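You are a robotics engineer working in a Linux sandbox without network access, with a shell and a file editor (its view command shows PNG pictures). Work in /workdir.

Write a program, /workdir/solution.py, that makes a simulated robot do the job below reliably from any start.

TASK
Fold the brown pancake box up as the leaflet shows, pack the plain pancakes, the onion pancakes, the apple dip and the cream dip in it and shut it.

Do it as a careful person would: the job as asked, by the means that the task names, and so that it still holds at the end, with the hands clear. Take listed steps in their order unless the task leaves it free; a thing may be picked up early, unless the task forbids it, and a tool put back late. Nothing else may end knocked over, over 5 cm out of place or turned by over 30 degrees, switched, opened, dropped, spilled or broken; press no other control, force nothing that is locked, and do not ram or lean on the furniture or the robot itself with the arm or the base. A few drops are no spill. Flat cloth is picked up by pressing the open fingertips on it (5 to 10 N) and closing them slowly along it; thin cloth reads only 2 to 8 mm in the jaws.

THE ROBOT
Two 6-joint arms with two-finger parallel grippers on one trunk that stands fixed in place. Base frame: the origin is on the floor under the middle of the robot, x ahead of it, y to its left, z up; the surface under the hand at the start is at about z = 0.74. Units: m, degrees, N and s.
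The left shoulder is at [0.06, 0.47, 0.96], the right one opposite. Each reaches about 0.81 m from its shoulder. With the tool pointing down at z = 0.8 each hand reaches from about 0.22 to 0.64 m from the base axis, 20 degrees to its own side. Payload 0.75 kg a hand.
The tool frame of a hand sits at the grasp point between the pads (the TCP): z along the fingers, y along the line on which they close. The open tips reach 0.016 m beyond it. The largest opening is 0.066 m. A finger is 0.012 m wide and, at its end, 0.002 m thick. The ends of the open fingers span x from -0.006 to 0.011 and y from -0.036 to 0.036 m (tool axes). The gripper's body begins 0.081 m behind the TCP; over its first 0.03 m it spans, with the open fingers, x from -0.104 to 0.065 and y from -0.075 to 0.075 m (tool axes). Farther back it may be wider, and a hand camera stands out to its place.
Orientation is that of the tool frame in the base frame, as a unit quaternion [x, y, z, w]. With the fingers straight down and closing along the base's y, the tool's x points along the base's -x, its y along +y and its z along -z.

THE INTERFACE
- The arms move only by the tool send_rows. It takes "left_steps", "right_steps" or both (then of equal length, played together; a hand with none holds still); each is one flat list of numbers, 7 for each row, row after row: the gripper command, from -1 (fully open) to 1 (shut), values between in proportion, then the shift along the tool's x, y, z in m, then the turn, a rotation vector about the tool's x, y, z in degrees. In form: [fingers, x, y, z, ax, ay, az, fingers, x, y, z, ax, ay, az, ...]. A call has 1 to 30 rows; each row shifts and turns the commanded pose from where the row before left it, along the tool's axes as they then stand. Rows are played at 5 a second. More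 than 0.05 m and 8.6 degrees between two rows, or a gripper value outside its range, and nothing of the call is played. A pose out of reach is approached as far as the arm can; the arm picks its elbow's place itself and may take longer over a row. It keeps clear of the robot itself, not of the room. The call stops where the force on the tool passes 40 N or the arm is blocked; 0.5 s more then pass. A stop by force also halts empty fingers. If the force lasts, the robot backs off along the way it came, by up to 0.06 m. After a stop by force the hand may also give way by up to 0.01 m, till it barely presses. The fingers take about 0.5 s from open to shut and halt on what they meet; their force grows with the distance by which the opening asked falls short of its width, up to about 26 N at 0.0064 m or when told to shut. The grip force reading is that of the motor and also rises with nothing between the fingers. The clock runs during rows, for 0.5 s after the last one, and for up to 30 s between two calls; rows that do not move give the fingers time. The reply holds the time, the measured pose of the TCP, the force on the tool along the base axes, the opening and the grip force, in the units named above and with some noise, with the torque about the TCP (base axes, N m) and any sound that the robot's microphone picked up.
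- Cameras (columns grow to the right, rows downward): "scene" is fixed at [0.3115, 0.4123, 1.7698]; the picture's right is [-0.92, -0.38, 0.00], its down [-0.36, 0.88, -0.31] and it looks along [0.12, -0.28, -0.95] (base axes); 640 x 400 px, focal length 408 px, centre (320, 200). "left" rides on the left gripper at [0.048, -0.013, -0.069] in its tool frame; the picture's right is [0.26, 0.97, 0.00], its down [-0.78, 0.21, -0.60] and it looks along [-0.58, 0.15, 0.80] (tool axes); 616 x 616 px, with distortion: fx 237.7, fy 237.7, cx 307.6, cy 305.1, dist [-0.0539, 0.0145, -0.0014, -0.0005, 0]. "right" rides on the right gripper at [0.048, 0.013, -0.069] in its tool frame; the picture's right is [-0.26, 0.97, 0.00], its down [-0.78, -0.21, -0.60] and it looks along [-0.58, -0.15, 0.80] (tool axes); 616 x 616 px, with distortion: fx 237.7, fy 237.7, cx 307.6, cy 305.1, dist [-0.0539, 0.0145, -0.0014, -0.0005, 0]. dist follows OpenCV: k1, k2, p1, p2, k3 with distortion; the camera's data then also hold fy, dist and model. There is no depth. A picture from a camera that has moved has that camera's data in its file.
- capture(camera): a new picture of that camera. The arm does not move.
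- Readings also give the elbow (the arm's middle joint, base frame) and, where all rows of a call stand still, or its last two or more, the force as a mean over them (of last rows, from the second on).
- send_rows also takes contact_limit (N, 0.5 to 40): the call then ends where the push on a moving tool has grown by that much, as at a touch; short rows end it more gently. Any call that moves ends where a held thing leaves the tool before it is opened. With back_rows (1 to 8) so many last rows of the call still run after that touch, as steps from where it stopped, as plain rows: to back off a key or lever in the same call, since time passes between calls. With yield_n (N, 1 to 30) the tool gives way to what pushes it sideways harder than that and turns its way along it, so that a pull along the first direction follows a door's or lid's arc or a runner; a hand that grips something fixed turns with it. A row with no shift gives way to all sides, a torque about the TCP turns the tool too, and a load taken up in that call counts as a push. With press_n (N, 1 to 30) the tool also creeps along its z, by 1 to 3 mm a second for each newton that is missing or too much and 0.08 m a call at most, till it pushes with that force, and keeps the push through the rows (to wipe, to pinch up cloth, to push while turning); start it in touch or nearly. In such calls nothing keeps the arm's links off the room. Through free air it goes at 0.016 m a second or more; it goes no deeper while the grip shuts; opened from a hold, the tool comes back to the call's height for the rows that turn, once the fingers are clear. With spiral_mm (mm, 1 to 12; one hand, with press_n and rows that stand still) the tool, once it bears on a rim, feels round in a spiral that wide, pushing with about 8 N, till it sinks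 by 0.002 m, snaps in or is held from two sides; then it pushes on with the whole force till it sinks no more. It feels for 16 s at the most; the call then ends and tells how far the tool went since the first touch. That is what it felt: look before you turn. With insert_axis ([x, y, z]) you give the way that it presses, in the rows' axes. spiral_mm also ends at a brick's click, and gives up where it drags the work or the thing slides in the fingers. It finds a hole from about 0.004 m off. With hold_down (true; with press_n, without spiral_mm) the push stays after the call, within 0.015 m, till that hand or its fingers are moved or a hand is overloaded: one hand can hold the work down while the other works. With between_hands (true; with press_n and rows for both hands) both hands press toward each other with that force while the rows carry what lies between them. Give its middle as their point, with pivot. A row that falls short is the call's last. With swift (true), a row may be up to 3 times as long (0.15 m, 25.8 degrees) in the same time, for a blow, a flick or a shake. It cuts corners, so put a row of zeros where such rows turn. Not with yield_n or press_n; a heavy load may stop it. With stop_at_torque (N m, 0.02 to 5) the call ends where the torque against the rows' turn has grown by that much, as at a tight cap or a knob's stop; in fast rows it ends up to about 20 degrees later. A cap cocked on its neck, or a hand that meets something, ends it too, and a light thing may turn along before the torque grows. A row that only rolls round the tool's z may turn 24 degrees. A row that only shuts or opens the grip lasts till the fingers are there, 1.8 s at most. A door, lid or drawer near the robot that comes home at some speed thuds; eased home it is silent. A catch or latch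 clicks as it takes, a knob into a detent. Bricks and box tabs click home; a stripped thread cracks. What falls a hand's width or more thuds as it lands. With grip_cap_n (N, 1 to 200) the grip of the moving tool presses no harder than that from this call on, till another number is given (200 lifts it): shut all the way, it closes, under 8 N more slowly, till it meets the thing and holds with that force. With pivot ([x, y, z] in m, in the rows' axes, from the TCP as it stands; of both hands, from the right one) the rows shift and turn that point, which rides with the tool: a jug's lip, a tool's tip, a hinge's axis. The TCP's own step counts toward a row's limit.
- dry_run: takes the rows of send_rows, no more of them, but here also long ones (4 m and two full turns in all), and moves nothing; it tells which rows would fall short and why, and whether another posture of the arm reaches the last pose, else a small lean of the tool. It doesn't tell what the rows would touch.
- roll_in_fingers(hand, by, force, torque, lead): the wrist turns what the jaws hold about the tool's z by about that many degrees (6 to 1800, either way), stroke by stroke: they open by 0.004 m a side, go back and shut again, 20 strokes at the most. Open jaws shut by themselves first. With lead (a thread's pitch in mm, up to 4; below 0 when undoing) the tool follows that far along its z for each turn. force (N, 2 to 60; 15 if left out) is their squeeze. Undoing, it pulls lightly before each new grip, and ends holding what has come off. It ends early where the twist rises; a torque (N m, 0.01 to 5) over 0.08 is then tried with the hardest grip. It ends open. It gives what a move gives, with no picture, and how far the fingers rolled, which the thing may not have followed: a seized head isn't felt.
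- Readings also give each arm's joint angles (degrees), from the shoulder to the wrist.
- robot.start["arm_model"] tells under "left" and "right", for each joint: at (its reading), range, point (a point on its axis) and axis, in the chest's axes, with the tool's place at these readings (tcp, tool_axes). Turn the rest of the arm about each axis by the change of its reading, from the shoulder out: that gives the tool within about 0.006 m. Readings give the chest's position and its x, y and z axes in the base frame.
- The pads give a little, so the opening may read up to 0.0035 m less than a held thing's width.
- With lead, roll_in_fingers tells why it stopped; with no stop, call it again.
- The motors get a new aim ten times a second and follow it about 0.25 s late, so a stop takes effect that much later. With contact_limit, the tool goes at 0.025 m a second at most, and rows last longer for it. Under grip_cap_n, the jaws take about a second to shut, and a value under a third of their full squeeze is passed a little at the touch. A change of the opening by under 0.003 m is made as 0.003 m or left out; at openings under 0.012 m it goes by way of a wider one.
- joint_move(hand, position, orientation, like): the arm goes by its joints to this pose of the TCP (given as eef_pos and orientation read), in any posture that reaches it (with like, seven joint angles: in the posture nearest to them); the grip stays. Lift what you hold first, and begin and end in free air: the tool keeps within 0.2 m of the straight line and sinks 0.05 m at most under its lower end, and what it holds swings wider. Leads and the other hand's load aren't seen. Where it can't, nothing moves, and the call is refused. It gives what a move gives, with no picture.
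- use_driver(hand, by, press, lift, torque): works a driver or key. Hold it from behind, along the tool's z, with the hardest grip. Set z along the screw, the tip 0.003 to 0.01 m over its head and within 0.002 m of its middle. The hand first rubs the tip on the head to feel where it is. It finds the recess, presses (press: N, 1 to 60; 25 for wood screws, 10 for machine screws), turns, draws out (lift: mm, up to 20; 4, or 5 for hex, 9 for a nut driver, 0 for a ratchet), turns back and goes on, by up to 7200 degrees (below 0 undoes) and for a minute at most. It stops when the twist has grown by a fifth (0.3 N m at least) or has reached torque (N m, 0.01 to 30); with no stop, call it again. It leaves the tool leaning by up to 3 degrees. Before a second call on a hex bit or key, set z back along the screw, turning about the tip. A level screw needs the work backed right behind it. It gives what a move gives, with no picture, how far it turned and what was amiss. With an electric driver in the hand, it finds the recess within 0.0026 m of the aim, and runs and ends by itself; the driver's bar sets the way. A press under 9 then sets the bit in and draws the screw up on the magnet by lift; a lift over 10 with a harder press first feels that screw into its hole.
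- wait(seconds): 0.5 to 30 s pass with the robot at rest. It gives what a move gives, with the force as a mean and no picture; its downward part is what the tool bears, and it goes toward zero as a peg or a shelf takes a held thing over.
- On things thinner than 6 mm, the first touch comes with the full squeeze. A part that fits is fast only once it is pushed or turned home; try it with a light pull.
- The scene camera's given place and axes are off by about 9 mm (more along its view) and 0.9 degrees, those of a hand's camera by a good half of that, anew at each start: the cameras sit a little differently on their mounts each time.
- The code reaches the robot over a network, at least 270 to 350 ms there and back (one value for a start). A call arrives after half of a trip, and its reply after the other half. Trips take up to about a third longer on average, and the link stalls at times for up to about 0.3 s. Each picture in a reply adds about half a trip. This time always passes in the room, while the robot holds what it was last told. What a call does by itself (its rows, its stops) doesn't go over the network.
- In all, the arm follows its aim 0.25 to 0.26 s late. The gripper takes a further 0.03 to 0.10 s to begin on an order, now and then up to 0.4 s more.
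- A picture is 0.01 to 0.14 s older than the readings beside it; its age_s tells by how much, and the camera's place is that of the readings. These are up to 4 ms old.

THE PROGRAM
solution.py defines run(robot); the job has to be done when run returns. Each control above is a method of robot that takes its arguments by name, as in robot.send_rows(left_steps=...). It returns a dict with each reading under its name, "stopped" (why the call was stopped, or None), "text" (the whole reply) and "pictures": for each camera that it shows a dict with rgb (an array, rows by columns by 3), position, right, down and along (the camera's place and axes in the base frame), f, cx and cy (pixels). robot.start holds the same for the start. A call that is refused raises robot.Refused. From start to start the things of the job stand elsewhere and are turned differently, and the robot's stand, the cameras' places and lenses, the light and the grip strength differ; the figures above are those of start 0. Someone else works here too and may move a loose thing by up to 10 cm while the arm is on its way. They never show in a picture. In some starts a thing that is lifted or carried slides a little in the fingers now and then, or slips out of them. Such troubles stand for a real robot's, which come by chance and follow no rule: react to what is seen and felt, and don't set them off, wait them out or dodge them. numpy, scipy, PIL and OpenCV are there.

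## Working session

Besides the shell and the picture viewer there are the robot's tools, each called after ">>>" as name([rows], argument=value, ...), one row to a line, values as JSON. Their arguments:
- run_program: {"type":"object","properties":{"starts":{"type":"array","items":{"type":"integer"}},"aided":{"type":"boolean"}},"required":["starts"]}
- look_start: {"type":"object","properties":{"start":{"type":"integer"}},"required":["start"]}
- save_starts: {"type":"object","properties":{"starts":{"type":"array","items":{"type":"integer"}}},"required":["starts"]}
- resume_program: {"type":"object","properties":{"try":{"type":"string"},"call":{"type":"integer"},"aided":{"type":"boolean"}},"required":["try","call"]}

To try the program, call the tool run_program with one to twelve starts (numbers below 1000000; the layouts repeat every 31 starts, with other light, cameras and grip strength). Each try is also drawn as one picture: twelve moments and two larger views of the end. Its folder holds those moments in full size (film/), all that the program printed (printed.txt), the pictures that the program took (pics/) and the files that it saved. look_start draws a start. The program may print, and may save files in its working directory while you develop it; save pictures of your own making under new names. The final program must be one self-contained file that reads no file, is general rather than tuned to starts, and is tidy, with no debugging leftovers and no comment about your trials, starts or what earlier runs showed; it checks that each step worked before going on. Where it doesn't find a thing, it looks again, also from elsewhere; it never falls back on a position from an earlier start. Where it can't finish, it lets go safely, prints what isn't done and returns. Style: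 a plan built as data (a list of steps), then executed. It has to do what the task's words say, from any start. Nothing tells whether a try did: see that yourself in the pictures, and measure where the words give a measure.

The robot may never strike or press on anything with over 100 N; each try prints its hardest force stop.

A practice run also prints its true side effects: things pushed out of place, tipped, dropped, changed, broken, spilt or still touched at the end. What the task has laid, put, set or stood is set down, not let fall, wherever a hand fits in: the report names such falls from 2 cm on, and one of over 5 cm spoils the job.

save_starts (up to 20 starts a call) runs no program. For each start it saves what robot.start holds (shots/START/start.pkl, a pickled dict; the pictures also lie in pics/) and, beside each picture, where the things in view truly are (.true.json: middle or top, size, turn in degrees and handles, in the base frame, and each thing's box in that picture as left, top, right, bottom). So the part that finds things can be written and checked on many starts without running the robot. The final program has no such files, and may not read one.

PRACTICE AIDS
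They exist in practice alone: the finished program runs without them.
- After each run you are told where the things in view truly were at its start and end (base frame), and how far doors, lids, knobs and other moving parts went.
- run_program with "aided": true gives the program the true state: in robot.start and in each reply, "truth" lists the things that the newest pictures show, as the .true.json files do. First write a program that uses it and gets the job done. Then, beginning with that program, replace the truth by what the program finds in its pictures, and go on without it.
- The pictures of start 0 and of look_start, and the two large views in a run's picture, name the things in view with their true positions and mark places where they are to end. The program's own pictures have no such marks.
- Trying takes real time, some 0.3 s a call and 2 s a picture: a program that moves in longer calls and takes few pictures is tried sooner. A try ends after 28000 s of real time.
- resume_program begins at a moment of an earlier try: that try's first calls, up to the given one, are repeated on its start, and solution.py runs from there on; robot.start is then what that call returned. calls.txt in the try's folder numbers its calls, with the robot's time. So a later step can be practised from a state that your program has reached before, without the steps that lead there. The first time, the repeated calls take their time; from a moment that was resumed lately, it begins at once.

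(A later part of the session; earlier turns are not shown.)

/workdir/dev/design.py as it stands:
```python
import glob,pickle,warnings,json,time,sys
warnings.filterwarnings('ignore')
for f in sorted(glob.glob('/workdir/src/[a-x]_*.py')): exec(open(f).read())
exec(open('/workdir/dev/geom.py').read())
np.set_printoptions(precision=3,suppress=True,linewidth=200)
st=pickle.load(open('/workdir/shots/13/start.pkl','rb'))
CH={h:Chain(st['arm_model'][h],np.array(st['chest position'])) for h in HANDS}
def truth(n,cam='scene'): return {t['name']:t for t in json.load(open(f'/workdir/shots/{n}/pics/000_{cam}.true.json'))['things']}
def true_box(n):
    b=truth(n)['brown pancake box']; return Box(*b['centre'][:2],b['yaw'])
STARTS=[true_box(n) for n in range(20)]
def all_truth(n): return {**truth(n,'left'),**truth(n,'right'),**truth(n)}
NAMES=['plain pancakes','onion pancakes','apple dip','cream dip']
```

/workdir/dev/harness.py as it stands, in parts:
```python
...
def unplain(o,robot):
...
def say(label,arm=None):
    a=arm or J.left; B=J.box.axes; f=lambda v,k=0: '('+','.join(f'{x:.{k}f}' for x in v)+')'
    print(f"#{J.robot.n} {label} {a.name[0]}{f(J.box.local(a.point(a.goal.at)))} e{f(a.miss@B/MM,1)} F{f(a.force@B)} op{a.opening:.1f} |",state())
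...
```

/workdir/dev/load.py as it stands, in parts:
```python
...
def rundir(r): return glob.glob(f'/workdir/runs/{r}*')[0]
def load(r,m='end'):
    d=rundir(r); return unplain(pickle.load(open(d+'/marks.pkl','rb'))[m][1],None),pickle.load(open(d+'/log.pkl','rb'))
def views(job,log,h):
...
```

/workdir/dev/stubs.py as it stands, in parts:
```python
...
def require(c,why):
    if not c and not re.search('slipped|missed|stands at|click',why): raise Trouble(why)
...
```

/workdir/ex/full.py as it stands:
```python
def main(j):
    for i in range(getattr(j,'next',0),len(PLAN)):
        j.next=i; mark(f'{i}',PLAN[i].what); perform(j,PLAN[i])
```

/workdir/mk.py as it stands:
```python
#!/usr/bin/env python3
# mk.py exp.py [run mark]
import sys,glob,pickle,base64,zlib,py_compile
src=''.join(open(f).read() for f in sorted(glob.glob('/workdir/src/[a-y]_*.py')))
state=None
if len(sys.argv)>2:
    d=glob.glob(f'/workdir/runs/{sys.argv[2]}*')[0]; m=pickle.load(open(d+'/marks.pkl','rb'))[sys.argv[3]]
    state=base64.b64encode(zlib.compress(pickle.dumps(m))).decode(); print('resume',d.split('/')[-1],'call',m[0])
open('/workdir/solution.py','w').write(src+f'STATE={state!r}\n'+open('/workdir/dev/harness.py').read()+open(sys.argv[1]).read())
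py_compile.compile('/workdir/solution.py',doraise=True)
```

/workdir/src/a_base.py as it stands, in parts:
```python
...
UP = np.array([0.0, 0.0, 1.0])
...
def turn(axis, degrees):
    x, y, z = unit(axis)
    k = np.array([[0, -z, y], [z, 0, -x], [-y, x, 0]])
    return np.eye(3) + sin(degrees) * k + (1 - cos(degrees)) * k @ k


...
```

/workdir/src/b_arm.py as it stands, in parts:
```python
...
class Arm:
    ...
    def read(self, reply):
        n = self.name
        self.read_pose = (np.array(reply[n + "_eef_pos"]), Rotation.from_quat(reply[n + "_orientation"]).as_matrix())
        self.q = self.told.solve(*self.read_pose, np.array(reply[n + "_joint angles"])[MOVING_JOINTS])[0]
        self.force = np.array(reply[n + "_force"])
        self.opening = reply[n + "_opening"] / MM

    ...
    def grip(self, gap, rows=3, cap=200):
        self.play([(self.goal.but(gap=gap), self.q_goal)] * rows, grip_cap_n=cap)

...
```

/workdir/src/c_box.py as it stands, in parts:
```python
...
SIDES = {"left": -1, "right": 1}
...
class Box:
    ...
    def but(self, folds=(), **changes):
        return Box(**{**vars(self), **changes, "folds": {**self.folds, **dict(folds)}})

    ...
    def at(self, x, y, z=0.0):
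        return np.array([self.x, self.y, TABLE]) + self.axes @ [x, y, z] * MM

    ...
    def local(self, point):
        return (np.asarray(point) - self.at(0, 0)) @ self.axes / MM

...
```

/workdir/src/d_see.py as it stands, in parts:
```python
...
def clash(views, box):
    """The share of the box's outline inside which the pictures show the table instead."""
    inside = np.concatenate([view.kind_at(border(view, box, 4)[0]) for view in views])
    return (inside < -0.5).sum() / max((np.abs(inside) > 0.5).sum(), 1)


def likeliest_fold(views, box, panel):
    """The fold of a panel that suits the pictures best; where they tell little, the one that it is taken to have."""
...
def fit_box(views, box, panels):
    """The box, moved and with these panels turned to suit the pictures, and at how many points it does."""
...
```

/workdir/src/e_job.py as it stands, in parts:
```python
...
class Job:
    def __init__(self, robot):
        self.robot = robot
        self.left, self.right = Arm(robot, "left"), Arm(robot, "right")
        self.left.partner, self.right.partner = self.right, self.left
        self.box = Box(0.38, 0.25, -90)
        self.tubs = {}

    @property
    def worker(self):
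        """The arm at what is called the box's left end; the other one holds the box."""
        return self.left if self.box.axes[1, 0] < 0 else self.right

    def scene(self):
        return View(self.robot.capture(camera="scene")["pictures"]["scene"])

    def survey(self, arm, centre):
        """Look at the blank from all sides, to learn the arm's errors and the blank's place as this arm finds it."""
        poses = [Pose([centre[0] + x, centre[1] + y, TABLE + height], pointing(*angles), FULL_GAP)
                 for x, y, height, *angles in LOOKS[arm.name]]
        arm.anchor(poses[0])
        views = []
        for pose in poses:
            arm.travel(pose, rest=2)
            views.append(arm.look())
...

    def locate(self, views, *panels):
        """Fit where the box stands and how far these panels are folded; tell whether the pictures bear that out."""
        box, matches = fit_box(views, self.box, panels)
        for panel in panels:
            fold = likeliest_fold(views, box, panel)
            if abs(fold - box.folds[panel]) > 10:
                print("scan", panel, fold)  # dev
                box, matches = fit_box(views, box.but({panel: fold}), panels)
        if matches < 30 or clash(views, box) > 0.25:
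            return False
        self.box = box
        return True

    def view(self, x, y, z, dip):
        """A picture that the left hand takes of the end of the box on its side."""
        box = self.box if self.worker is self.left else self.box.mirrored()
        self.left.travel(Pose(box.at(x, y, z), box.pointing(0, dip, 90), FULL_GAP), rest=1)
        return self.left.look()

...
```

```bash
cd /workdir && cat src/f_fold.py
```

```text
# ---------------------------------------------------------------- folding

BENCH = Box(0.428, 0.30, -82)  # where the first end of the box is folded
TURNED = Box(0.41, 0.195, 98)  # and where the second
PAD = np.array([2.5, 0.0, 6.0]) * MM

# Ways to hold the box down: place, hand's angles, gap, which edge of the fingertips bears, and force.
HOLDS = {"flap": ((210, -24, CARD), (165, 53, 90), 60, (5, 0), 16),
         "wall": ((86, -11, 63), (178, 35, 90), 0, (5, 0), 20),
         "rim": ((101.5, -15, 66), (178, 45, 0), 0, (0, 2), 24)}


def sprung(angle):
    """Where a crease comes to rest after it has been bent so far."""
    return 0.572 * max(angle - 12.6, 0)


def flat(x, y, z=0.0):
    return np.array([x, y, z]) * MM


def aloft(pose, height=115):
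    return pose.but(shift=UP * max(TABLE + height * MM - pose.place[2], 0))


def prying(box, panel, edge, slope, azimuth, dip, gap, depth=13):
    """The lower finger under a panel: its pad at the panel's edge, or its tip on the face once that is steeper."""
    inset = depth * (slope > dip)
    spot = np.array(edge) - np.multiply(PANELS[panel][1], inset)
    return Pose(box.on(panel, *spot, 0), box.pointing(azimuth, dip), gap, fingertip(-1, gap) - flat(0, 0, depth - inset))


class Folder(Job):
    def steer(self, way, **options):
        """Lead the working hand through pairs of the box's state and the hand's pose."""
        self.worker.move(*[pose for _, pose in way], **options)
        self.box = way[-1][0]

    def lead(self, panel, grasp, *states, lift=0):
        """Take the box through these states by a panel that the left hand holds."""
        way = [(self.box, None)]
        for state in states:
            way += [(box, box.carry(panel, grasp).but(shift=UP * lift * MM)) for box in way[-1][0].toward(state)]
        self.steer(way[1:])

    def approach(self, pose, run_up, ahead=0):
        """Bring the left hand to a pose from above the walls, the last part along its fingers."""
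        above = aloft(pose.backed(run_up))
        self.worker.travel(above.but(shift=self.box.axes @ flat(0, -ahead)))
        self.worker.move(above, pose.backed(run_up), pose, step=14)

    def retreat(self, run_up):
        back = self.worker.goal.backed(run_up)
        self.worker.move(back, aloft(back), step=16)

    def pinch_up(self, panel, edge, azimuth, side, gap, force, angle=52):
        """Raise a flat flap between one fingertip at its edge and one pressed down at its crease."""
        arm, inward, shove = self.left, heading(azimuth), 3
        level = np.degrees((CARD - 0.3) / gap)

        def grasp(depth, height, tilt, push=0):
            axes = turn(np.cross(inward, UP), tilt) @ frame(-UP, inward * side)
            return Pose(flat(*edge, height) + inward * depth * MM, axes, gap, fingertip(-side, gap), -UP * push)

        def pose(*values):
            return self.box.carry("floor", grasp(*values))

        arm.travel(pose(-8, 50, 8), rest=1)
        require(self.locate([arm.look()]), "the box has been moved")
        arm.move(pose(-8, 3, 8), step=10)
        arm.move(pose(-6, 0, 8), pose(shove, 0, 8), pose(shove, 0, level), pose(shove, 0, level, 1.7 * force),
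                 step=2.5, rest=1)
        arm.grip(0, rows=5, cap=force)
        self.box = self.box.shifted(*inward[:2] * shove)
        say("pinched")
        shut = grasp(0, 0, level, 1.7 * force).but(gap=0)
        self.lead(panel, shut, self.box.but({panel: angle}))
        say("raised")
        require(arm.opening > gap - 15, f"the {panel} slipped from the fingers")
        self.lead(panel, shut, self.box.but({panel: sprung(angle) + 4}))
        self.box = self.box.but({panel: sprung(angle)})
        say("eased")
        arm.play([(arm.goal.but(gap=FULL_GAP, push=-UP * 5), arm.q_goal)] * 3, grip_cap_n=200)
        arm.move(arm.goal.backed(20).but(shift=UP * 0.005), arm.goal.backed(20).but(shift=UP * 0.06), step=12)
        say("off")

    def raise_back_wall(self):
        """Take the box by its raised back ear, draw it to the bench and stand the back wall up with it."""
        arm, ear = self.left, "left back ear"
        slant = np.clip(self.box.yaw + 125, 0, 40)

        def grasp(slant, gap=0):
            return Pose(flat(-136, 106, CARD / 2), pointing(-slant, 0), gap, PAD)

        around = self.box.but({ear: 42}).carry(ear, grasp(slant, 44))
        run_up = -unit(around.axes[:, 2] * [1, 1, 0]) * 0.05
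        arm.travel(around.but(shift=run_up + UP * 0.06), rest=1)
        require(self.locate([arm.look()]), "the box has been moved")
        self.box = self.box.but({ear: 42})
        around = self.box.carry(ear, grasp(slant, 44))
        arm.move(around.but(shift=run_up + UP * 0.004), around, step=10)
        say("around")
        arm.grip(0, rows=4)
        say("gripped")
        require(arm.opening > 0.8, f"the {ear} was missed")
        far = max(self.box.outline(name)[:, 0].max() for name in PANELS)
        turned = self.box.but({ear: 42}, y=BENCH.y, yaw=BENCH.yaw)
        turned.x = min(0.40, turned.x + far - turned.outline("tuck")[:, 0].max())
        self.lead(ear, grasp(slant), turned, lift=2)
        if slant < 40:
            arm.grip(12)
            arm.move(turned.carry(ear, grasp(40, 12)))
            arm.grip(0)
        say("turned")
        for wall, angle in [(10, 40), (25, 27), (45, 7), (62, 0)]:
            self.lead(ear, grasp(40), turned.but({"back wall": wall, ear: angle}), lift=4)
            say(f"{wall} {angle}")
        self.lead(ear, grasp(40), self.box.but(x=BENCH.x), lift=4)
        self.hold("flap")
        self.lead(ear, grasp(40), *[self.box.but({"back wall": w, ear: e}) for w, e in [(110, 0), (132, -7), (110, 0), (70, 4)]], lift=2)
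        say("eased")
        self.box = self.box.but({"back wall": 56, ear: 5})
        arm.grip(30)
        back = arm.goal.backed(60)
        arm.move(back, aloft(back.but(shift=self.box.axes @ flat(0, -100))))
        say("released")

    def hold(self, where):
        """Press the right end of the box down with the other hand."""
        arm = self.worker.partner
        place, angles, gap, inset, force = HOLDS[where]
        pose = Pose(self.box.at(*place), self.box.pointing(*angles), gap, TIP - flat(*inset))
        arm.travel(pose.backed(70).but(shift=UP * 0.03))
        arm.move(pose.but(shift=UP * 0.008))
        arm.move(pose, pose.but(push=-UP * force), step=2.5, rest=1)
        say("hold", arm)

    def unhold(self):
        arm = self.worker.partner
        pose = arm.goal.but(push=(0, 0, 0))
        arm.move(pose, pose.but(shift=UP * 0.02), step=7)
        arm.move(pose.backed(70).but(shift=UP * 0.03))

    def stroke(self, panel, pose_at, *folds, step=4):
        """Push a panel through these folds; pose_at gives the hand's pose for each state of the box."""
        boxes = [self.box.but({panel: fold}) for a, b in zip(folds, folds[1:]) for fold in sweep(a, b, step)]
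        self.steer([(box, pose_at(box)) for box in boxes])

    def behind_wall(self, wall):
        """Where the fingertip has to be to push a long wall inward, for each state of the box."""
        def front(box):
            fold = box.folds[wall]
            return prying(box, wall, (55, -WALL_EDGE), fold, 90, ramp(fold, [30, 60, 90, 130], [76, 80, 85, 72]), 44,
                          ramp(fold, [120, 140], [13, 9]))

        def back(box):
            fold = box.folds[wall]
            axes = box.pointing(ramp(fold, [45, 70, 95, 122], [4, -12, -12, -25]), ramp(fold, [95, 122, 134], [25, 55, 68]))
            spot = ramp(fold, [120, 134], [-135, -78]), ramp(fold, [120, 134], [212, 123])
            return Pose(box.on(wall, *spot, ramp(fold, [95, 122], [-9, -3])), axes, 0)

        return {"front wall": front, "back wall": back}[wall]

    def push_wall(self, wall, end, force=0):
        """Push a long wall over to an angle, press on it there, and let it come back gently."""
        pose_at, start = self.behind_wall(wall), np.clip(self.box.folds[wall] - 10, 14, 70)
        if wall == "front wall":
            self.approach(pose_at(self.box.but({wall: start})).but(shift=self.box.axes @ flat(0, -8)), 0)
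        else:
            self.approach(pose_at(self.box.but({wall: start})), 110)
        say("behind")
        self.stroke(wall, pose_at, start, end, step=3)
        if force:
            say("over")
            inward = -self.box.axes[:, 1] * PANELS[wall][1][1]
            self.left.move(self.left.goal.but(push=(0.22 * inward - UP) * force), rest=3)
        say("bent")
        self.stroke(wall, pose_at, end, 92)
        self.stroke(wall, pose_at, 92, 72, step=2)
        say("eased")
        self.box = self.box.but({wall: 84})
        self.retreat(30 if wall == "front wall" else 110)

    def swing_ear(self, end, most=160):
        ear, s = f"left {end} ear", {"front": -1, "back": 1}[end]

        def pose_at(box):
            fold = box.folds[ear]
            if end == "front":
                axes = box.pointing(ramp(fold, [0, 150], [-5, -22]), ramp(fold, [0, 150], [62, 58]))
            else:
                axes = box.pointing(ramp(fold, [0, 130, 160], [-10, 10, 20]), ramp(fold, [0, 90], [43, 52]),
                                    lean=ramp(fold, [0, 90], [0, 20]))
            return Pose(box.on(ear, -150, s * 85, -ramp(fold, [0, 50], [12, 4])), axes, 0)

        start = -22
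        self.approach(pose_at(self.box.but({ear: start})), 70, 80 * (end == 'back'))
        say("behind")
        self.stroke(ear, pose_at, start, most, step=5)
        self.left.grip(0)
        say("swung")
        self.stroke(ear, pose_at, most, 75, step=4)
        say("eased")
        self.box = self.box.but({ear: 91})
        self.retreat(70)

    def square_ear(self, end):
        """Nip an ear for a moment where it has to stand."""
        y, lean = {"front": (-20, 4), "back": (19, 14)}[end]
        pose = Pose(self.box.at(-100.5, y, 30), self.box.pointing(0, 90, 0, lean), 40)
        self.left.travel(pose.backed(60))
        self.left.move(pose, step=12, rest=1)
        self.left.grip(0, rows=4)
        say("nipped")
        self.left.grip(24)
        self.left.move(self.left.goal.backed(60), step=12)
        self.left.move(self.left.goal.but(shift=self.box.axes @ flat(-60, -30, 20)))
        say("squared")

    def fork(self, x, z, dip, gap=0):
        """The fingers one over the other across the left end of the box, with the upper one's tip at x, z."""
        mirror = self.box.mirror
        return Pose(self.box.at(x, -20, z), self.box.pointing(0, dip, 90 + 90 * mirror, 10), gap, fingertip(-mirror, gap))

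    def raise_side(self):
        """Raise the outer wall, lay the inner wall over it and press the crease between them."""
        arm, fork = self.left, self.fork
        self.approach(fork(-245, 10, 42), 30)
        arm.move(fork(-224, 13, 42), step=6)
        arc = [(angle, ramp(angle, [6, 15, 30], [121, 114, 106])) for angle in sweep(6, 94, 4)]
        arm.move(*[fork(-SIDE_CREASE - r * cos(a), CARD / 2 + r * sin(a), ramp(a, [50, 94], [42, 34])) for a, r in arc])
        say("raised")
        arm.move(fork(-83, 100, 28), fork(-69, 93, 20), fork(-64, 83, 16), fork(-63, 77, 16), step=3, rest=1)
        say("over")
        arm.move(*[fork(x, z, 16).but(push=-UP * force) for x, z, force in [(-62, 75, 8), (-61, 74, 14), (-60, 72, 20)]],
                 step=1, rest=2)
        say("ironed")
        arm.move(fork(-59, 76, 16), fork(-75, 90, 16), fork(-120, 100, 20), step=5)
        say("off")

    def straddle(self, x, z, dip):
        """The fork opened so far that its lower finger lies on the outer wall."""
        gap = (x + 105.3) / sin(dip) if dip < 90 else (x + 105.3) * sin(dip) + (z - 65) * cos(dip)
        return self.fork(x, z, dip, min(gap, FULL_GAP))

    def roll_side(self):
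        """Roll the inner wall down into the box with one finger while the other holds the outer wall up."""
        arm, fork = self.left, self.fork
        arm.move(fork(-150, 115, 28, FULL_GAP), step=10)
        arm.move(fork(-112, 95, 30, FULL_GAP), fork(-87, 96, 35, FULL_GAP), fork(-66, 88, 45, 63), step=6)
        arm.move(*[self.straddle(*p) for p in [(-57, 75, 58), (-53, 60, 74), (-57, 43, 90), (-66, 29, 101)]], step=4)
        say("rolled")
        arm.move(self.straddle(-77, 19, 108), step=4)
        say("low")
        arm.move(self.straddle(-95, 25, 108), step=3)
        say("closed")
        arm.grip(0)
        say("squeezed")
        arm.grip(0, cap=2)
        arm.move(fork(-106.5, 24, 100), fork(-100, 22, 90), fork(-100, 17, 90), step=2, rest=2)
        say("seated")
        arm.grip(40)
        self.retreat(60)
        say("off")

    def press_side(self):
        """Press the wall's rim down so that the tabs click into the floor."""
        arm = self.left
        pose = Pose(self.box.at(-98, -15, 64), self.box.pointing(0, 90, -90), 44)
        arm.travel(pose.backed(50))
        arm.move(pose.backed(6), step=10)
        arm.move(pose, pose.but(push=-UP * 30), step=2, rest=2)
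        say("pressed")
        arm.move(pose, pose.backed(50), step=10)
        arm.move(pose.backed(60).but(shift=self.box.axes @ flat(-120, -40)))
        self.box = self.box.but({"front wall": 89.6, "back wall": 89.6, "left front ear": 90, "left back ear": 90,
                                 "left outer": 90, "left rim": 90, "left inner": 90})

    def carry_box(self, x, y, angle=0):
        """Take the box by its left wall and put it down elsewhere, turned clockwise by an angle."""
        arm = self.left
        grasp = Pose(flat(-100, -20, 36), pointing(0, 90, 90 + 90 * self.box.mirror, 10), 0)
        around = self.box.carry("floor", grasp.but(gap=34))
        arm.travel(around.backed(60))
        arm.move(around, step=12)
        arm.grip(0)
        say("gripped")
        arm.move(arm.goal.but(shift=UP * 0.006))
        self.lead("floor", grasp, self.box.but(x=x, y=y, yaw=self.box.yaw - angle), lift=6)
        say("carried")
        arm.move(self.box.carry("floor", grasp), step=3, rest=1)
        arm.grip(30)
        arm.move(arm.goal.backed(60), step=12)
        say("down")

    def turn_box(self, onto):
        """Turn the box round so that its other end comes to the left hand."""
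        self.unhold()
        self.right.travel(REST["right"])
        self.inspect()
        self.carry_box(onto.x, onto.y, (self.box.yaw - onto.yaw) % 360)
        self.box = self.box.mirrored().but(yaw=onto.yaw)
        self.left.move(self.left.goal.but(shift=self.box.axes @ flat(-60, -60, 60)))
```

```bash
cd /workdir && cat src/g_pack.py src/h_lid.py src/i_plan.py dev/harness.py
```

```text
# ---------------------------------------------------------------- packing

COUNTER = Box(0.42, 0.205, -86)  # where the box is filled and shut
HANDOVER = np.array([0.285, 0.12, TABLE])  # where the right hand leaves a tub for the left one
PLACES = {"plain pancakes": (-35, 35), "onion pancakes": (35, 35), "apple dip": (-35, -29), "cream dip": (35, -29)}
TRAY_LOOKS = [(0.42, -0.14), (0.31, -0.14), (0.52, -0.17), (0.40, -0.28), (0.36, -0.02)]
TRAY_FLOOR = 4
SOFT_GRIP = 4


def tub_grasp(foot, axes, gap=FULL_GAP):
    return Pose(foot + UP * 0.018, axes, gap, PAD)


class Packer(Folder):
    def look_for(self, name):
        """Look over the tray and round it until a tub shows."""
        for x, y in TRAY_LOOKS:
            if name not in self.tubs:
                self.right.travel(Pose([x, y, 0.96], pointing(10, 85, -90), FULL_GAP), rest=2)
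                self.tubs.update(find_tubs(self.right.look(), np.array([x, y, TABLE + TRAY_FLOOR * MM]), 200))
                print("tubs", self.tubs)  # dev
        require(name in self.tubs, f"the {name} is not to be found")
        return self.tubs.pop(name)

    def pick(self, arm, name, foot, axes_at):
        """Come down on a tub, looking again on the way, and take it softly by its sides."""
        arm.travel(tub_grasp(foot, axes_at(foot)).backed(90), rest=2)
        for height in (90, 40):
            for _ in range(3):
                arm.move(tub_grasp(foot, axes_at(foot)).backed(height), step=14, rest=2)
                found = find_tubs(arm.look(), foot, 120)
                require(name in found, f"the {name} is no longer there")
                foot, shift = found[name], np.linalg.norm(found[name] - foot)
                print("spot", name, height, foot, round(shift / MM))  # dev
                if shift < 12 * MM:
                    break
        arm.move(tub_grasp(foot, axes_at(foot)), step=6, rest=1)
        say("around", arm)
        arm.grip(0, rows=5, cap=SOFT_GRIP)
        say("gripped", arm)
        require(arm.opening > 40, f"the {name} was missed")

    def put(self, arm, name, foot, axes, height, *via):
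        """Carry a tub at this height and set it down."""
        grasp = tub_grasp(foot, axes, 0)
        up = arm.goal.but(shift=UP * (TABLE + (height + 18) * MM - arm.goal.place[2]))
        above = grasp.but(shift=UP * (up.place[2] - grasp.place[2]))
        arm.move(up, step=10)
        require(arm.opening > 40, f"the {name} slipped from the fingers")
        arm.move(*[up.but(place=above.place + shift) for shift in via], above, step=18, rest=1)
        say("above", arm)
        require(arm.opening > 40, f"the {name} slipped from the fingers")
        arm.move(grasp.but(shift=UP * 0.006), step=9)
        arm.move(grasp.but(shift=-UP * 0.001), step=2.5, rest=1)
        say("down", arm)
        arm.grip(61.5)
        arm.move(arm.goal.backed(90), step=12, rest=1)
        say("off", arm)

    def bring(self, name):
        """The right hand fetches a tub and leaves it before the box."""
        arm, foot = self.right, self.look_for(name)
        dip = ramp(np.linalg.norm(foot[:2] - arm.chain.points[0, :2]), [0.50, 0.62, 0.70], [76, 70, 55])

        def axes_at(foot):
            x, y = foot[:2] - arm.chain.points[0, :2]
            return pointing(np.degrees(np.arctan2(y, x)) - ramp(foot[0], [0.36, 0.44], [0, 1]) * ramp(foot[1], [-0.08, 0], [0, 25]),
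                            dip, -90)

        self.pick(arm, name, foot, axes_at)
        self.put(arm, name, HANDOVER, axes_at(HANDOVER), 42, flat(0, -120))
        arm.travel(REST["right"])

    def stow(self, name):
        """The left hand sets a tub into the box."""
        arm, (x, y) = self.left, PLACES[name]
        axes = self.box.pointing(0, 90, 0, 25 * (y > 0))
        self.pick(arm, name, HANDOVER, lambda foot: turn(UP, 60) @ axes)
        self.put(arm, name, self.box.at(x, y, CARD), axes, 74)
        found = find_tubs(arm.look(), self.box.at(0, 0, CARD), 100)
        print("in box", {n: self.box.local(p)[:2] for n, p in found.items()})  # dev
        arm.travel(Pose(self.box.at(-120, -60, 150), self.box.pointing(0, 90, 0), FULL_GAP))
        require(name in found, f"the {name} does not show in the box")


# ---------------------------------------------------------------- the lid

class Closer(Packer):
    def bend_tuck(self, most=125):
        """Take the lid's end flap by its faces and bend it over."""
        arm = self.left
        grasp = Pose(flat(-62, 297, CARD / 2), pointing(-40, 0), 0, PAD)
        around = self.box.carry("tuck", grasp.but(gap=36))
        arm.travel(around.backed(60).but(shift=self.box.axes @ flat(0, -20)))
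        arm.move(around.backed(60), around, step=12)
        arm.grip(0)
        say("gripped")
        self.lead("tuck", grasp, self.box.but({"tuck": most}))
        say("bent")
        self.lead("tuck", grasp, self.box.but({"tuck": 75}))
        say("eased")
        arm.grip(24)
        arm.move(arm.goal.backed(60), step=12)
        say("off")

    def swing_wing(self, most=166):
        wing, arm = "left wing", self.worker

        def pushing(folds, forces):
            def pose_at(box):
                fold = box.folds[wing]
                force = ramp(fold, folds, forces)
                box = box.but({"lid": box.folds["lid"] + 1.2 * force * cos(fold)})
                return Pose(box.on(wing, -132, 181, 0), box.pointing(ramp(fold, [100, 160], [16, 23]), 18, 90), 50, fingertip(-1, 50),
                            box.placing(wing)[0][:, 2] * force)
            return pose_at

        over, back = pushing([0, 12, 40], [0, 7, 6]), pushing([92, most], [0, 6])
        behind = over(self.box.but({wing: -25}))
        arm.travel(behind.backed(70).but(shift=self.box.axes @ flat(-20, -50)))
        arm.move(behind.backed(70).but(shift=self.box.axes @ flat(0, 20)), behind, step=14)
        say("behind", arm)
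        for a, b in zip([-25, 15, 30, 50, 90, 130], [15, 30, 50, 90, 130, most]):
            self.stroke(wing, over, a, b, step=4)
            say(f"swung {b}", arm)
        self.stroke(wing, back, most, 78, step=4)
        say("eased", arm)
        self.box = self.box.but({wing: 92})
        self.retreat(70)

    def on_lid(self, box, dip, gap, force):
        """The far finger's tip on the lid, with the near one over the end flap."""
        return Pose(box.on("lid", -20, TUCK_CREASE - 35, 0), box.pointing(90, dip), gap, fingertip(1, gap), -UP * force)

    def astride(self, box):
        """One fingertip on the lid and the other on its end flap."""
        fold = box.folds["lid"]
        inset = ramp(fold, [66, 76], [35, 24])
        x, y, z = box.local(box.on("lid", -20, TUCK_CREASE - 35, 0)) - box.local(box.on("tuck", -20, TUCK_CREASE + inset, 0))
        return self.on_lid(box, np.degrees(np.arctan2(y, z)), np.hypot(y, z), ramp(fold, [40, 50], [0, 3]))

    def lower_lid(self):
        """Push the lid half shut, so that its wings enter the box."""
        def pushing(folds, forces):
            def pose_at(box):
                push = box.placing("lid")[0][:, 2] * ramp(box.folds["lid"], folds, forces)
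                return Pose(box.on("lid", -20, TUCK_CREASE - 24, -2), box.pointing(90, 90), 0, push=push)
            return pose_at

        over, back = pushing([-3, 10, 30], [0, 4, 3]), pushing([38, 68], [0, 3])
        start = over(self.box.but({"lid": -10}))
        self.left.travel(Pose(self.box.at(-170, 0, 240), start.axes, 0))
        self.left.move(Pose(self.box.at(-80, 50, 245), start.axes, 0), start.but(shift=UP * 0.05), start, step=16)
        say("behind")
        self.stroke("lid", over, -10, 22, step=2)
        say("broken")
        self.stroke("lid", over, 22, 50, step=2)
        say("lowered")
        self.stroke("lid", over, 50, 68, step=2)
        say("far")
        self.stroke("lid", back, 68, 32, step=2)
        say("eased")
        self.box = self.box.but({"lid": 40, "tuck": 68})
        self.left.move(self.left.goal.backed(60), step=12)

    def tuck_in(self):
        start = self.astride(self.box)
        around = Pose(start.tcp, start.axes, FULL_GAP, np.zeros(3))
        self.left.move(around.backed(60), around, step=10)
        states = [self.box.but({"lid": lid, "tuck": tuck}) for lid, tuck in [(48, 80), (52, 95), (56, 110), (64, 110), (70, 108), (76, 101)]]
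        for box in states:
            self.steer([(b, self.astride(b)) for b in self.box.toward(box, degrees=3)])
            say("astride")
        self.box = self.box.but({"lid": 80, "tuck": 95})
        self.left.move(self.on_lid(self.box, 80, FULL_GAP, 6), step=4)
        say("freed")
        self.steer([(b, self.on_lid(b, 85, FULL_GAP, 6)) for b in self.box.toward(self.box.but({"lid": 89, "tuck": 90}), degrees=2)])
        say("down")
        self.left.move(self.left.goal.but(push=-UP * 16), rest=2)
        say("pushed")
        self.left.move(self.left.goal.backed(50), step=8)
        say("off")

    def change_ends(self):
        """Let the hands change roles: the one that held the box works at its own end, and the other holds."""
        self.unhold()
        self.right.travel(REST["right"])
        self.box = self.box.mirrored()


# ---------------------------------------------------------------- the plan

class Step:
    """A part of the job: what it is called, what is done, and the folds that pictures have to show afterwards."""

    def __init__(self, what, action, *values, shows=None):
        self.what, self.action, self.values, self.shows = what, action, values, shows


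def end_steps(end):
    """The ears and the double wall of the end that lies at the left hand."""
    return [
        Step(f"swing in the {end} back ear", Closer.swing_ear, "back"),
        Step(f"swing in the {end} front ear", Closer.swing_ear, "front", shows={"left back ear": (70, 110), "left front ear": (70, 110)}),
        Step(f"square the {end} back ear", Closer.square_ear, "back"),
        Step(f"square the {end} front ear", Closer.square_ear, "front"),
    ]


def wall_steps(end):
    return [
        Step(f"raise the {end} outer wall", Closer.raise_side),
        Step(f"roll the {end} inner wall down", Closer.roll_side),
        Step(f"press the {end} tabs home", Closer.press_side),
    ]


PLAN = [
    Step("find the flat box", Closer.find_box),
    Step("lift the left back ear", Closer.pinch_up, "left back ear", (-EAR_EDGE, 94), 0, -1, 60, 6),
    Step("raise the back wall", Closer.raise_back_wall, shows={"back wall": (35, 95)}),
    Step("lift the front wall", Closer.pinch_up, "front wall", (55, -WALL_EDGE), 90, 1, 65, 10, 46, shows={"front wall": (10, 50)}),
    Step("raise the front wall", Closer.push_wall, "front wall", 135, shows={"front wall": (50, 100)}),
    Step("crease the front wall", Closer.push_wall, "front wall", 145, 22, shows={"front wall": (75, 100)}),
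    Step("lift the left inner wall", Closer.pinch_up, "left inner", (-237.7, -32), 0, -1, 65, 9),
    Step("crease the back wall", Closer.push_wall, "back wall", 146, 22, shows={"back wall": (75, 100), "left inner": (5, 50)}),
    *end_steps("left"),
    Step("stand the back wall upright", Closer.push_wall, "back wall", 93, shows={}),
    Step("stand the front wall upright", Closer.push_wall, "front wall", 93, shows={"back wall": (78, 100), "front wall": (78, 100)}),
    *wall_steps("left"),
    Step("turn the box round", Closer.turn_box, TURNED, shows={"left back ear": (-40, 40)}),
    Step("hold the box", Closer.hold, "wall"),
    Step("lift the right inner wall", Closer.pinch_up, "left inner", (-237.7, -32), 0, 1, 65, 9, shows={"left inner": (5, 50)}),
    *end_steps("right"),
    *wall_steps("right"),
    Step("turn the box back", Closer.turn_box, COUNTER, shows={}),
    *[step for name in PLACES for step in (Step(f"fetch the {name}", Closer.bring, name), Step(f"pack the {name}", Closer.stow, name))],
    Step("look at the box", Closer.inspect),
    Step("hold the box", Closer.hold, "wall"),
    Step("bend the lid's end flap", Closer.bend_tuck),
    Step("bend the lid's left wing", Closer.swing_wing),
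    Step("change hands", Closer.change_ends, shows={}),
    Step("hold the box", Closer.hold, "wall"),
    Step("bend the lid's right wing", Closer.swing_wing),
    Step("change hands", Closer.change_ends, shows={}),
    Step("hold the box", Closer.hold, "rim"),
    Step("lower the lid", Closer.lower_lid),
    Step("shut the lid", Closer.tuck_in),
    Step("let go", Closer.unhold, shows={"lid": (85, 95)}),
]


def perform(job, step):
    step.action(job, *step.values)
    if step.shows is not None:
        job.inspect(*step.shows)
        for panel, (least, most) in step.shows.items():
            require(least <= job.box.folds[panel] <= most, f"the {panel} stands at {job.box.folds[panel]:.0f} degrees")
# ======== dev harness
import pickle,base64,zlib,re as _re
np.set_printoptions(precision=2,suppress=True,linewidth=220)
class Logged:
    def __init__(s,robot,base):
        s._r=robot; s.start=robot.start; s.Refused=robot.Refused; s.log=[('start',{},robot.start)]; s.n=base; s.T={}; s.seen=[]; s.clock=robot.start.get('clock',0); s.upd(robot.start)
    def upd(s,r):
        s.clock=r.get('clock',s.clock)
        if 'truth' in r: s.seen=[]
        for t in r.get('truth',[]): n=t['name'].replace('brown pancake box','').strip() or 'box'; s.T[n]=t; s.seen.append(n)
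    def __getattr__(s,name):
        f=getattr(s._r,name)
        def call(**kw):
            r=f(**kw); s.n+=1; s.log.append((name,kw,r)); s.upd(r)
            if r.get('stopped'): print(f'#{s.n} STOP',r['stopped'][:200])
            for l in r.get('text','').splitlines():
                if _re.search('reach|sound|click|heard|thud',l) and name!='capture': print(f'#{s.n} NOTE',l[:200])
            return r
        return call
def plain(o):
    if isinstance(o,Logged): return '@robot'
    if type(o).__name__ in ('Arm','Chain','Pose','Box','Job','Folder','Packer','Closer','Tub'): return {'@':type(o).__name__,**{k:plain(v) for k,v in vars(o).items() if k!='partner'}}
    if isinstance(o,dict): return {k:plain(v) for k,v in o.items()}
    if isinstance(o,(list,tuple)): return type(o)(plain(v) for v in o)
    return None if type(o).__name__=='View' else o
def unplain(o,robot):
    if isinstance(o,str) and o=='@robot': return robot
    if isinstance(o,dict) and '@' in o:
        x=object.__new__(TOP() if o['@'] in ('Job','Folder','Packer','Closer') else globals()[o['@']]); vars(x).update({k:unplain(v,robot) for k,v in o.items() if k!='@'})
        if o['@']=='Box': vars(x).setdefault('mirror',1)
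        if o['@']=='Arm': vars(x).setdefault('unsure',True); vars(x).setdefault('clicks',0)
        if isinstance(x,Job): x.left.partner,x.right.partner=x.right,x.left
        return x
    if isinstance(o,dict): return {k:unplain(v,robot) for k,v in o.items()}
    if isinstance(o,(list,tuple)): return type(o)(unplain(v,robot) for v in o)
    return o
MARKS={}; J=None; HIDE=[]
def TOP(): return Closer
def mark(name,what=''): MARKS[name]=(J.robot.n,plain(J)); print(f'== {name} {what} #{J.robot.n} t={J.robot.clock:.0f}',state())
def true_box():
    b=J.robot.T['box']; return Box(*b['centre'][:2],b['yaw'],{n:tf(n) for n in PANELS})
def tf(n):
    n={'tuck':'tuck flap'}.get(n,n).replace('outer','outer wall').replace('inner','inner wall').replace('rim','wall top').replace('wing','lid wing')
    return J.robot.T.get(n,{}).get('now',0.0)
def state():
    r=J.robot
    if 'box' not in r.T or J.box is None: return ''
    W=''
    for w in ('back','front'):
        for n in (f'left {w} ear',f'right {w} ear'):
            if n in r.seen and f'{w} wall' not in r.seen:
                a=np.array(r.T[n]['axis'])@turn(UP,r.T['box']['yaw']); a=a*np.sign(a[2]+1e-9); W+=f"{w[0]}w~{np.degrees(np.arctan2(a[2],a[1]*(1 if w=='back' else -1))):.0f} "; break
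    b=r.T['box']; d=(np.array([*b['centre'][:2],0])-J.box.at(0,0))@turn(UP,-82)/MM
    return f"d({d[0]:.0f},{d[1]:.0f},{(b['yaw']-J.box.yaw+180)%360-180:.0f}) "+(f"tilt{b['tilt']} " if b['tilt'] else '')+W+' '.join(f"{''.join(w[0] for w in n.split())}={r.T[n]['now']:.0f}" for n in sorted(r.seen) if abs(r.T[n].get('now',0))>1.5 and not any(w in n for w in HIDE))
def say(label,arm=None):
    a=arm or J.left; B=J.box.axes; f=lambda v,k=0: '('+','.join(f'{x:.{k}f}' for x in v)+')'
    print(f"#{J.robot.n} {label} {a.name[0]}{f(J.box.local(a.point(a.goal.at)))} e{f(a.miss@B/MM,1)} F{f(a.force@B)} op{a.opening:.1f} |",state())
def run(robot):
    global J
    base,saved=pickle.loads(zlib.decompress(base64.b64decode(STATE))) if STATE else (0,None)
    robot=Logged(robot,base); J=unplain(saved,robot) if saved else TOP()(robot)
    try: main(J)
    except Trouble as e: print('TROUBLE',e)
    finally: mark('end'); pickle.dump(robot.log,open('log.pkl','wb')); pickle.dump(MARKS,open('marks.pkl','wb'))
```

```bash
cd /workdir && cat dev/t_fold.py dev/load.py && ls runs | tail -5 && cat runs/055*/printed.txt | tail -60 && ls -la --time-style=full-iso runs/055*/ runs/054*/ | head -40
```

```text
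exec(open('/workdir/dev/load.py').read())
# t_fold.py run : check the fold scan on each inspect pair, with wrong priors
run=sys.argv[1]; d=rundir(run); M=pickle.load(open(d+'/marks.pkl','rb')); log=pickle.load(open(d+'/log.pkl','rb')); base=M['end'][0]-(len(log)-1)
for m in sys.argv[2:]:
    m,*ps=m.split(':'); j=unplain(M[m][1],None); n=M[m][0]-base; V=[v for v in views(j,log[:n+1],'left')][-2:]
    T={}
    for _,_,r in log[:n+1]:
        for t in r.get('truth',[]): T[t['name'].replace('brown pancake box','').strip()]=t
    for p in ps:
        p=p.replace('_',' '); tn=p.replace('inner','inner wall')
        t=time.time(); print(m,p,'true',T[tn].get('now'),'belief %.0f'%j.box.folds[p],[(q,round(likeliest_fold(V,j.box.but({p:q}),p))) for q in (0,30,60,86)],'%.1fs'%((time.time()-t)/4))
exec(open('/workdir/dev/design.py').read())
STATE=None; exec(open('/workdir/dev/harness.py').read()); np.set_printoptions(precision=3)
def rundir(r): return glob.glob(f'/workdir/runs/{r}*')[0]
def load(r,m='end'):
    d=rundir(r); return unplain(pickle.load(open(d+'/marks.pkl','rb'))[m][1],None),pickle.load(open(d+'/log.pkl','rb'))
def views(job,log,h):
    out=[]; a=getattr(job,h)
    for i,(n,kw,r) in enumerate(log):
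        if h+'_eef_pos' in r: a.read(r); last=r
        if n=='capture' and kw['camera']==h:
            class R_:
                def capture(camera): return r
            a.robot=R_; v=a.look(); v.raw=r['pictures'][h]['rgb']; v.opening=a.opening; v.truth=last.get('truth'); v.call=i; out.append(v)
    return out
051_start13
052_start13
053_start13
054_start2
055_start2
#51 turned l(-126,106,27) e(0.6,-0.3,1.3) F(1,-8,4) op1.7 | d(-1,-7,-1) lbe=42
#52 10 40 l(-128,101,35) e(-0.1,-0.5,0.0) F(-2,11,-8) op1.7 | d(0,-7,0) tilt2 bw=7 fw=2 lbe=40
#53 25 27 l(-134,94,37) e(-1.5,-1.5,1.1) F(-2,10,-6) op1.9 | d(0,-7,1) tilt3 bw=19 fw=3 lbe=27
#54 45 7 l(-135,91,36) e(0.8,-1.1,1.3) F(3,-8,6) op2.1 | d(1,-9,0) tilt3 bw=37 fw=3 lbe=8
#55 62 0 l(-135,87,39) e(0.6,0.5,0.9) F(-3,10,-7) op2.1 | d(-0,-10,-1) tilt3 bw=55 fw=3
#59 hold r(211,-23,2) e(1.3,0.6,-1.2) F(4,-5,17) op59.9 | d(-2,-14,-2) tilt1 bw~59 fw~1 lbe=2 riw=2 row=-3
#61 eased l(-135,76,39) e(0.7,-3.2,0.3) F(3,-11,3) op1.7 | d(-2,-14,-2) bw~69 fw~1 lbe=6 riw=2 row=-3
#63 released l(-182,-10,115) e(0.0,0.9,0.4) F(-3,10,-5) op29.8 | d(-2,-14,-2) bw~54 fw~1 lbe=8
  fit [-8.  -0.1 -2.1] [0.2 0.2 0.1] 233 clash 0.00 back wall 54+-1
#67 looked l(-199,-20,120) e(-0.4,-0.5,-0.3) F(2,-3,2) op65.7 | d(-1,-6,0) bw~54 fw~1 lbe=8
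== 3 lift the front wall #67 t=163 d(-1,-6,0) bw~54 fw~1 lbe=8
  fit [-1.  -1.1  0.3] [0.2 0.5 0.1] 64 clash 0.00
#72 pinched l(52,-132,-0) e(-2.6,-0.8,-0.0) F(1,1,21) op65.4 | d(-2,-8,-0) bw=54
#73 raised l(52,-115,47) e(-2.7,-1.9,2.2) F(-7,-11,24) op59.9 | d(-2,-8,-0) bw=54 fw=47
#74 eased l(52,-129,26) e(-2.7,-2.8,1.6) F(1,3,12) op59.9 | d(-2,-8,-0) bw=54 fw=24
#76 off l(54,-120,103) e(-1.4,-0.4,-0.5) F(-0,-0,-7) op65.9 | d(-2,-8,-0) bw=54 fw=21
  fit [-1.8  0.7 -0.4] [0.2 0.2 0.1] 230 clash 0.00 front wall 19+-1
#80 looked l(-198,-21,119) e(1.5,-1.1,-0.7) F(4,-8,1) op65.9 | d(-1,-6,0) bw~54 fw~21 lbe=8
== 4 raise the front wall #80 t=201 d(-1,-6,0) bw~54 fw~21 lbe=8
#82 behind l(55,-138,16) e(0.2,-1.0,1.4) F(2,2,4) op43.9 | d(-1,-6,0) bw=54 fw=21
#84 bent l(58,-38,42) e(3.3,-4.7,2.2) F(-5,-10,7) op44.1 | d(0,4,-2) bw=54 fw=120
#86 eased l(54,-89,61) e(-1.3,0.2,1.0) F(8,8,-5) op43.9 | d(0,4,-2) bw=54 fw=64
  fit [ 9.6  0.1 -2.1] [0.4 0.2 0.1] 202 clash 0.00 front wall 63+-0
#91 looked l(-200,-38,120) e(-0.3,-0.7,0.3) F(5,-8,1) op65.9 | d(-1,-6,0) bw~54 fw~62 lbe=8
== 5 crease the front wall #91 t=238 d(-1,-6,0) bw~54 fw~62 lbe=8
#93 behind l(57,-115,50) e(1.8,0.7,0.4) F(2,2,3) op43.9 | d(-1,-6,0) bw=54 fw=62
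#95 over l(56,-30,35) e(1.2,-4.0,2.1) F(-8,-13,10) op44.5 | d(-1,-6,0) bw=54 fw=138 rfe=-3
#96 bent l(55,-29,30) e(0.4,-3.0,-3.1) F(-1,-4,17) op43.1 | d(-1,-6,0) bw=54 fw=144 rfe=-16
#98 eased l(54,-90,61) e(-1.4,-0.3,0.7) F(8,8,-5) op43.9 | d(-1,-6,0) bw=54 fw=82 lfe=-5 rfe=-5
  fit [ 0.7 -0.3 -0.1] [0.4 0.2 0.1] 179 clash 0.00 front wall 83+-0
#103 looked l(-202,-22,121) e(-2.0,-1.5,0.6) F(3,-7,1) op65.9 | d(-1,-6,0) bw~54 fw~82 lbe=8 lfe=-5 rfe=-5
== 6 lift the left inner wall #103 t=277 d(-1,-6,0) bw~54 fw~82 lbe=8 lfe=-5 rfe=-5
  fit [-0.3 -0.4 -0. ] [0.8 0.2 0.2] 56 clash 0.00
#108 pinched l(-240,-33,-0) e(-2.5,-1.5,-0.1) F(-2,-2,20) op65.5 | d(-5,-6,0) bw~54 fw~82 lbe=8 lfe=-5 rfe=-5
#109 raised l(-218,-33,52) e(-3.8,-1.1,0.9) F(-5,-3,21) op60.6 | d(-5,-6,0) bw~54 fw~82 lbe=8 lfe=-5 liw=51 rfe=-5
#110 eased l(-236,-33,29) e(-4.6,-1.2,0.2) F(-1,8,6) op60.6 | d(-5,-6,0) bw~54 fw~82 lbe=8 lfe=-5 liw=26 rfe=-5
#112 off l(-225,-34,109) e(-1.3,-1.9,1.7) F(-0,-0,-7) op65.5 | d(-5,-6,0) bw~54 fw~82 lbe=8 lfe=-5 liw=23 rfe=-5
== 7 crease the back wall #112 t=305 d(-5,-6,0) bw~54 fw~82 lbe=8 lfe=-5 liw=23 rfe=-5
#114 behind l(-135,178,96) e(0.1,-0.6,2.1) F(-2,2,4) op0.0 | d(-5,-6,0) fw~82 bw=54 lbe=8 rfe=-5
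#116 over l(-81,33,41) e(-2.8,5.8,6.1) F(-3,9,8) op0.0 | d(-5,-6,0) bw=138 lbe=-3 rbe=-4
#117 bent l(-81,27,35) e(-2.7,0.5,-0.5) F(-0,5,22) op0.0 | d(-5,-6,0) bw=146 lbe=-20 rbe=-19
#119 eased l(-137,121,134) e(-2.3,-1.8,-0.0) F(3,-15,2) op0.0 | d(-5,-10,1) bw~80 fw~82 lbe=-3 rbe=-9 rfe=-5
  fit [-3.8  3.4  1. ] [0.2 0.2 0.1] 150 clash 0.01 back wall 81+-0 left inner 23+-1
scan left inner 12
  fit [ 0.  -0.1  0. ] [0.2 0.2 0.1] 154 clash 0.01 back wall 81+-0 left inner 22+-2
#124 looked l(-199,-16,122) e(-2.5,-3.2,1.5) F(3,-8,2) op65.7 | d(-1,-7,0) bw~80 fw~82 lfe=-5 liw=23 rbe=-9 rfe=-5
== 8 swing in the left back ear #124 t=343 d(-1,-7,0) bw~80 fw~82 lfe=-5 liw=23 rbe=-9 rfe=-5
#126 behind l(-142,103,13) e(-0.3,0.3,0.7) F(-1,2,4) op0.0 | d(-1,-7,0) bw~80 fw~82 lbe=-3 liw=23 rbe=-9 rfe=-5
#129 swung l(-57,48,21) e(-2.1,-1.8,-0.0) F(-2,-7,4) op0.0 | d(-1,-7,0) bw=72 fw=82 lbe=152 rbe=-9 rfe=-5
#130 eased l(-119,22,25) e(-0.5,-3.7,0.4) F(2,-7,4) op0.0 | d(-1,-7,0) bw~72 fw~82 lbe=84 lfe=-5 liw=23 rbe=-9 rfe=-5
== 9 swing in the left front ear #131 t=371 d(-1,-7,0) bw~72 fw~82 lbe=84 lfe=-5 liw=23 rbe=-9 rfe=-5
#133 behind l(-143,-102,17) e(-1.8,0.2,3.4) F(-2,3,4) op0.0 | d(-1,-7,0) bw~72 fw=82 lfe=-5 liw=23 rbe=-9 rfe=-5
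#136 swung l(-58,-49,21) e(-3.0,0.2,0.7) F(-0,9,-6) op0.0 | d(-1,-7,0) bw~72 fw=76 lbe=84 lfe=158 rbe=-9 rfe=-5
#137 eased l(-120,-24,24) e(-2.0,0.2,0.4) F(0,8,-8) op0.0 | d(-1,-7,0) bw~72 fw~76 lbe=84 lfe=88 liw=23 rbe=-9 rfe=-5
  fit [-4.5 -0.6 -1.2] [0.3 0.3 0.1] 118 clash 0.04 left back ear 91+-8 left front ear 92+-8
scan left back ear 36
  fit [-0.2  0.  -0.1] [0.3 0.3 0.1] 125 clash 0.05 left back ear 33+-1 left front ear 93+-8
#142 looked l(-203,-22,120) e(-3.7,-2.1,0.2) F(4,-8,2) op65.7 | d(-1,-2,2) bw~72 fw~76 lbe=84 lfe=88 liw=23 rbe=-9 rfe=-5
TROUBLE the left back ear stands at 33 degrees
== end  #142 t=400 d(-1,-2,2) bw~72 fw~76 lbe=84 lfe=88 liw=23 rbe=-9 rfe=-5
runs/054_start2/:
total 35800
drwxr-xr-x  4 agent agent     4096 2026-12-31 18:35:59.905115613 +0000 .
drwxr-xr-x 58 agent agent     4096 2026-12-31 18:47:09.181140074 +0000 ..
-rw-r--r--  1 agent agent     2499 1970-01-01 00:00:00.000000000 +0000 calls.txt
drwxr-xr-x  2 agent agent     4096 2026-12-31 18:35:59.889115612 +0000 film
-rw-r--r--  1 agent agent  1325526 1970-01-01 00:00:00.000000000 +0000 film.png
-rw-r--r--  1 agent agent 35202163 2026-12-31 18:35:33.557114650 +0000 log.pkl
-rw-r--r--  1 agent agent    25576 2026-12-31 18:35:33.565162618 +0000 marks.pkl
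drwxr-xr-x  2 agent agent     4096 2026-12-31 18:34:51.730268271 +0000 pics
-rw-r--r--  1 agent agent     5311 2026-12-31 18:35:33.537979159 +0000 printed.txt
-rw-r--r--  1 agent agent    68224 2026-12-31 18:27:52.227408356 +0000 solution.py

runs/055_start2/:
total 18644
drwxr-xr-x  4 agent agent     4096 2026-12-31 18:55:30.765158407 +0000 .
drwxr-xr-x 58 agent agent     4096 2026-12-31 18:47:09.181140074 +0000 ..
-rw-r--r--  1 agent agent     2911 1970-01-01 00:00:00.000000000 +0000 calls.txt
drwxr-xr-x  2 agent agent     4096 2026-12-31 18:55:30.749158406 +0000 film
-rw-r--r--  1 agent agent  1337433 1970-01-01 00:00:00.000000000 +0000 film.png
-rw-r--r--  1 agent agent 17621505 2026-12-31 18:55:09.373157625 +0000 log.pkl
-rw-r--r--  1 agent agent    23009 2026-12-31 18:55:09.377157625 +0000 marks.pkl
drwxr-xr-x  2 agent agent     4096 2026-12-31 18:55:07.189011634 +0000 pics
-rw-r--r--  1 agent agent     5557 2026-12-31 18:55:09.361157624 +0000 printed.txt
-rw-r--r--  1 agent agent    73620 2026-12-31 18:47:09.189898475 +0000 solution.py
```

```bash
cd /workdir && python3 - <<'E'
import re
p='src/e_job.py'; s=open(p).read()
old=s[s.index("    def locate("):s.index("    def view(")]
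new='''    def locate(self, views, *panels):
        """Fit where the box stands and how far these panels are folded; tell whether the pictures bear that out."""
        free = list(dict.fromkeys([*panels, *self.box.loose_walls]))
        box, matches = fit_box(views, self.box, free)
        for panel in panels:
            fold = likeliest_fold(views, box, panel)
            if abs(fold - box.folds[panel]) > 12:
                print("scan", panel, fold)  # dev
                box, matches = fit_box(views, box.but({panel: fold}), free)
        if matches < 30 or clash(views, box) > 0.25:
            return False
        self.box = box
        return True

'''
s=s.replace(old,new); open(p,'w').write(s)
p='src/c_box.py'; s=open(p).read()
s=s.replace('''    @property
    def axes(self):
        return turn(UP, self.yaw)''','''    @property
    def loose_walls(self):
        """The long walls that have been raised, so long as no end wall holds them."""
        held = any(self.folds[side + " outer"] > 80 for side in SIDES)
        return [wall for wall in ("front wall", "back wall") if self.folds[wall] > 10 and not held]

    @property
    def axes(self):
        return turn(UP, self.yaw)''')
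open(p,'w').write(s)
E
cat > dev/t_ear.py <<'E'
exec(open('/workdir/dev/load.py').read())
d=rundir('055'); M=pickle.load(open(d+'/marks.pkl','rb')); log=pickle.load(open(d+'/log.pkl','rb'))
j=unplain(M['9'][1],None); V=views(j,log,'left')[-2:]
j.box=j.box.but({'left front ear':91}); b0=j.box
print(j.locate(V,'left back ear','left front ear'), b0.local(j.box.at(0,0)), {k:round(v) for k,v in j.box.folds.items() if v})
E
python3 dev/t_ear.py
```

```text
  fit [0.3 0.7 0.2] [0.3 0.2 0.1] 217 clash 0.00 left back ear 91+-8 left front ear 90+-8 front wall 76+-0 back wall 71+-0
scan left front ear 105
  fit [-0.  0. -0.] [0.3 0.2 0.1] 218 clash 0.00 left back ear 91+-8 left front ear 104+-8 front wall 76+-0 back wall 71+-0
True [-0.7    0.287  0.   ] {'front wall': 76, 'back wall': 71, 'left front ear': 104, 'left back ear': 91, 'left inner': 22}
```

```bash
cd /workdir && python3 - <<'E'
p='src/i_plan.py'; s=open(p).read()
s=s.replace('''Closer.swing_ear, "front", shows={"left back ear": (70, 110), "left front ear": (70, 110)}),''','''Closer.swing_ear, "front", shows={}),''')
open(p,'w').write(s)
p='src/f_fold.py'; s=open(p).read()
s=s.replace('''        say("nipped")
        self.left.grip(24)''','''        say("nipped")
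        nipped = self.left.opening
        self.left.grip(24)''').replace('''        say("squared")
''','''        require(nipped > 0.8, f"the {end} ear does not stand in its place")
''')
open(p,'w').write(s)
E
grep -h nipped runs/04[2-5]*/printed.txt | head; ./mk.py ex/full.py 055_start2 9
```

```text
#239 nipped l(-100,19,29) e(0.5,0.3,-1.5) F(1,-2,4) op2.0 | d(6,5,-0) bw~89 fw~90 lwt=94 rbe=91 liw=86 low=90 rfe=95 lfe=90 riw=22
#244 nipped l(-101,-19,28) e(-0.5,1.4,-2.1) F(2,-3,6) op2.1 | d(6,5,-0) bw~89 lwt=94 rfe=90 liw=86 low=90 lfe=90 rbe=87 riw=22 fw=90
resume 055_start2 call 131
```

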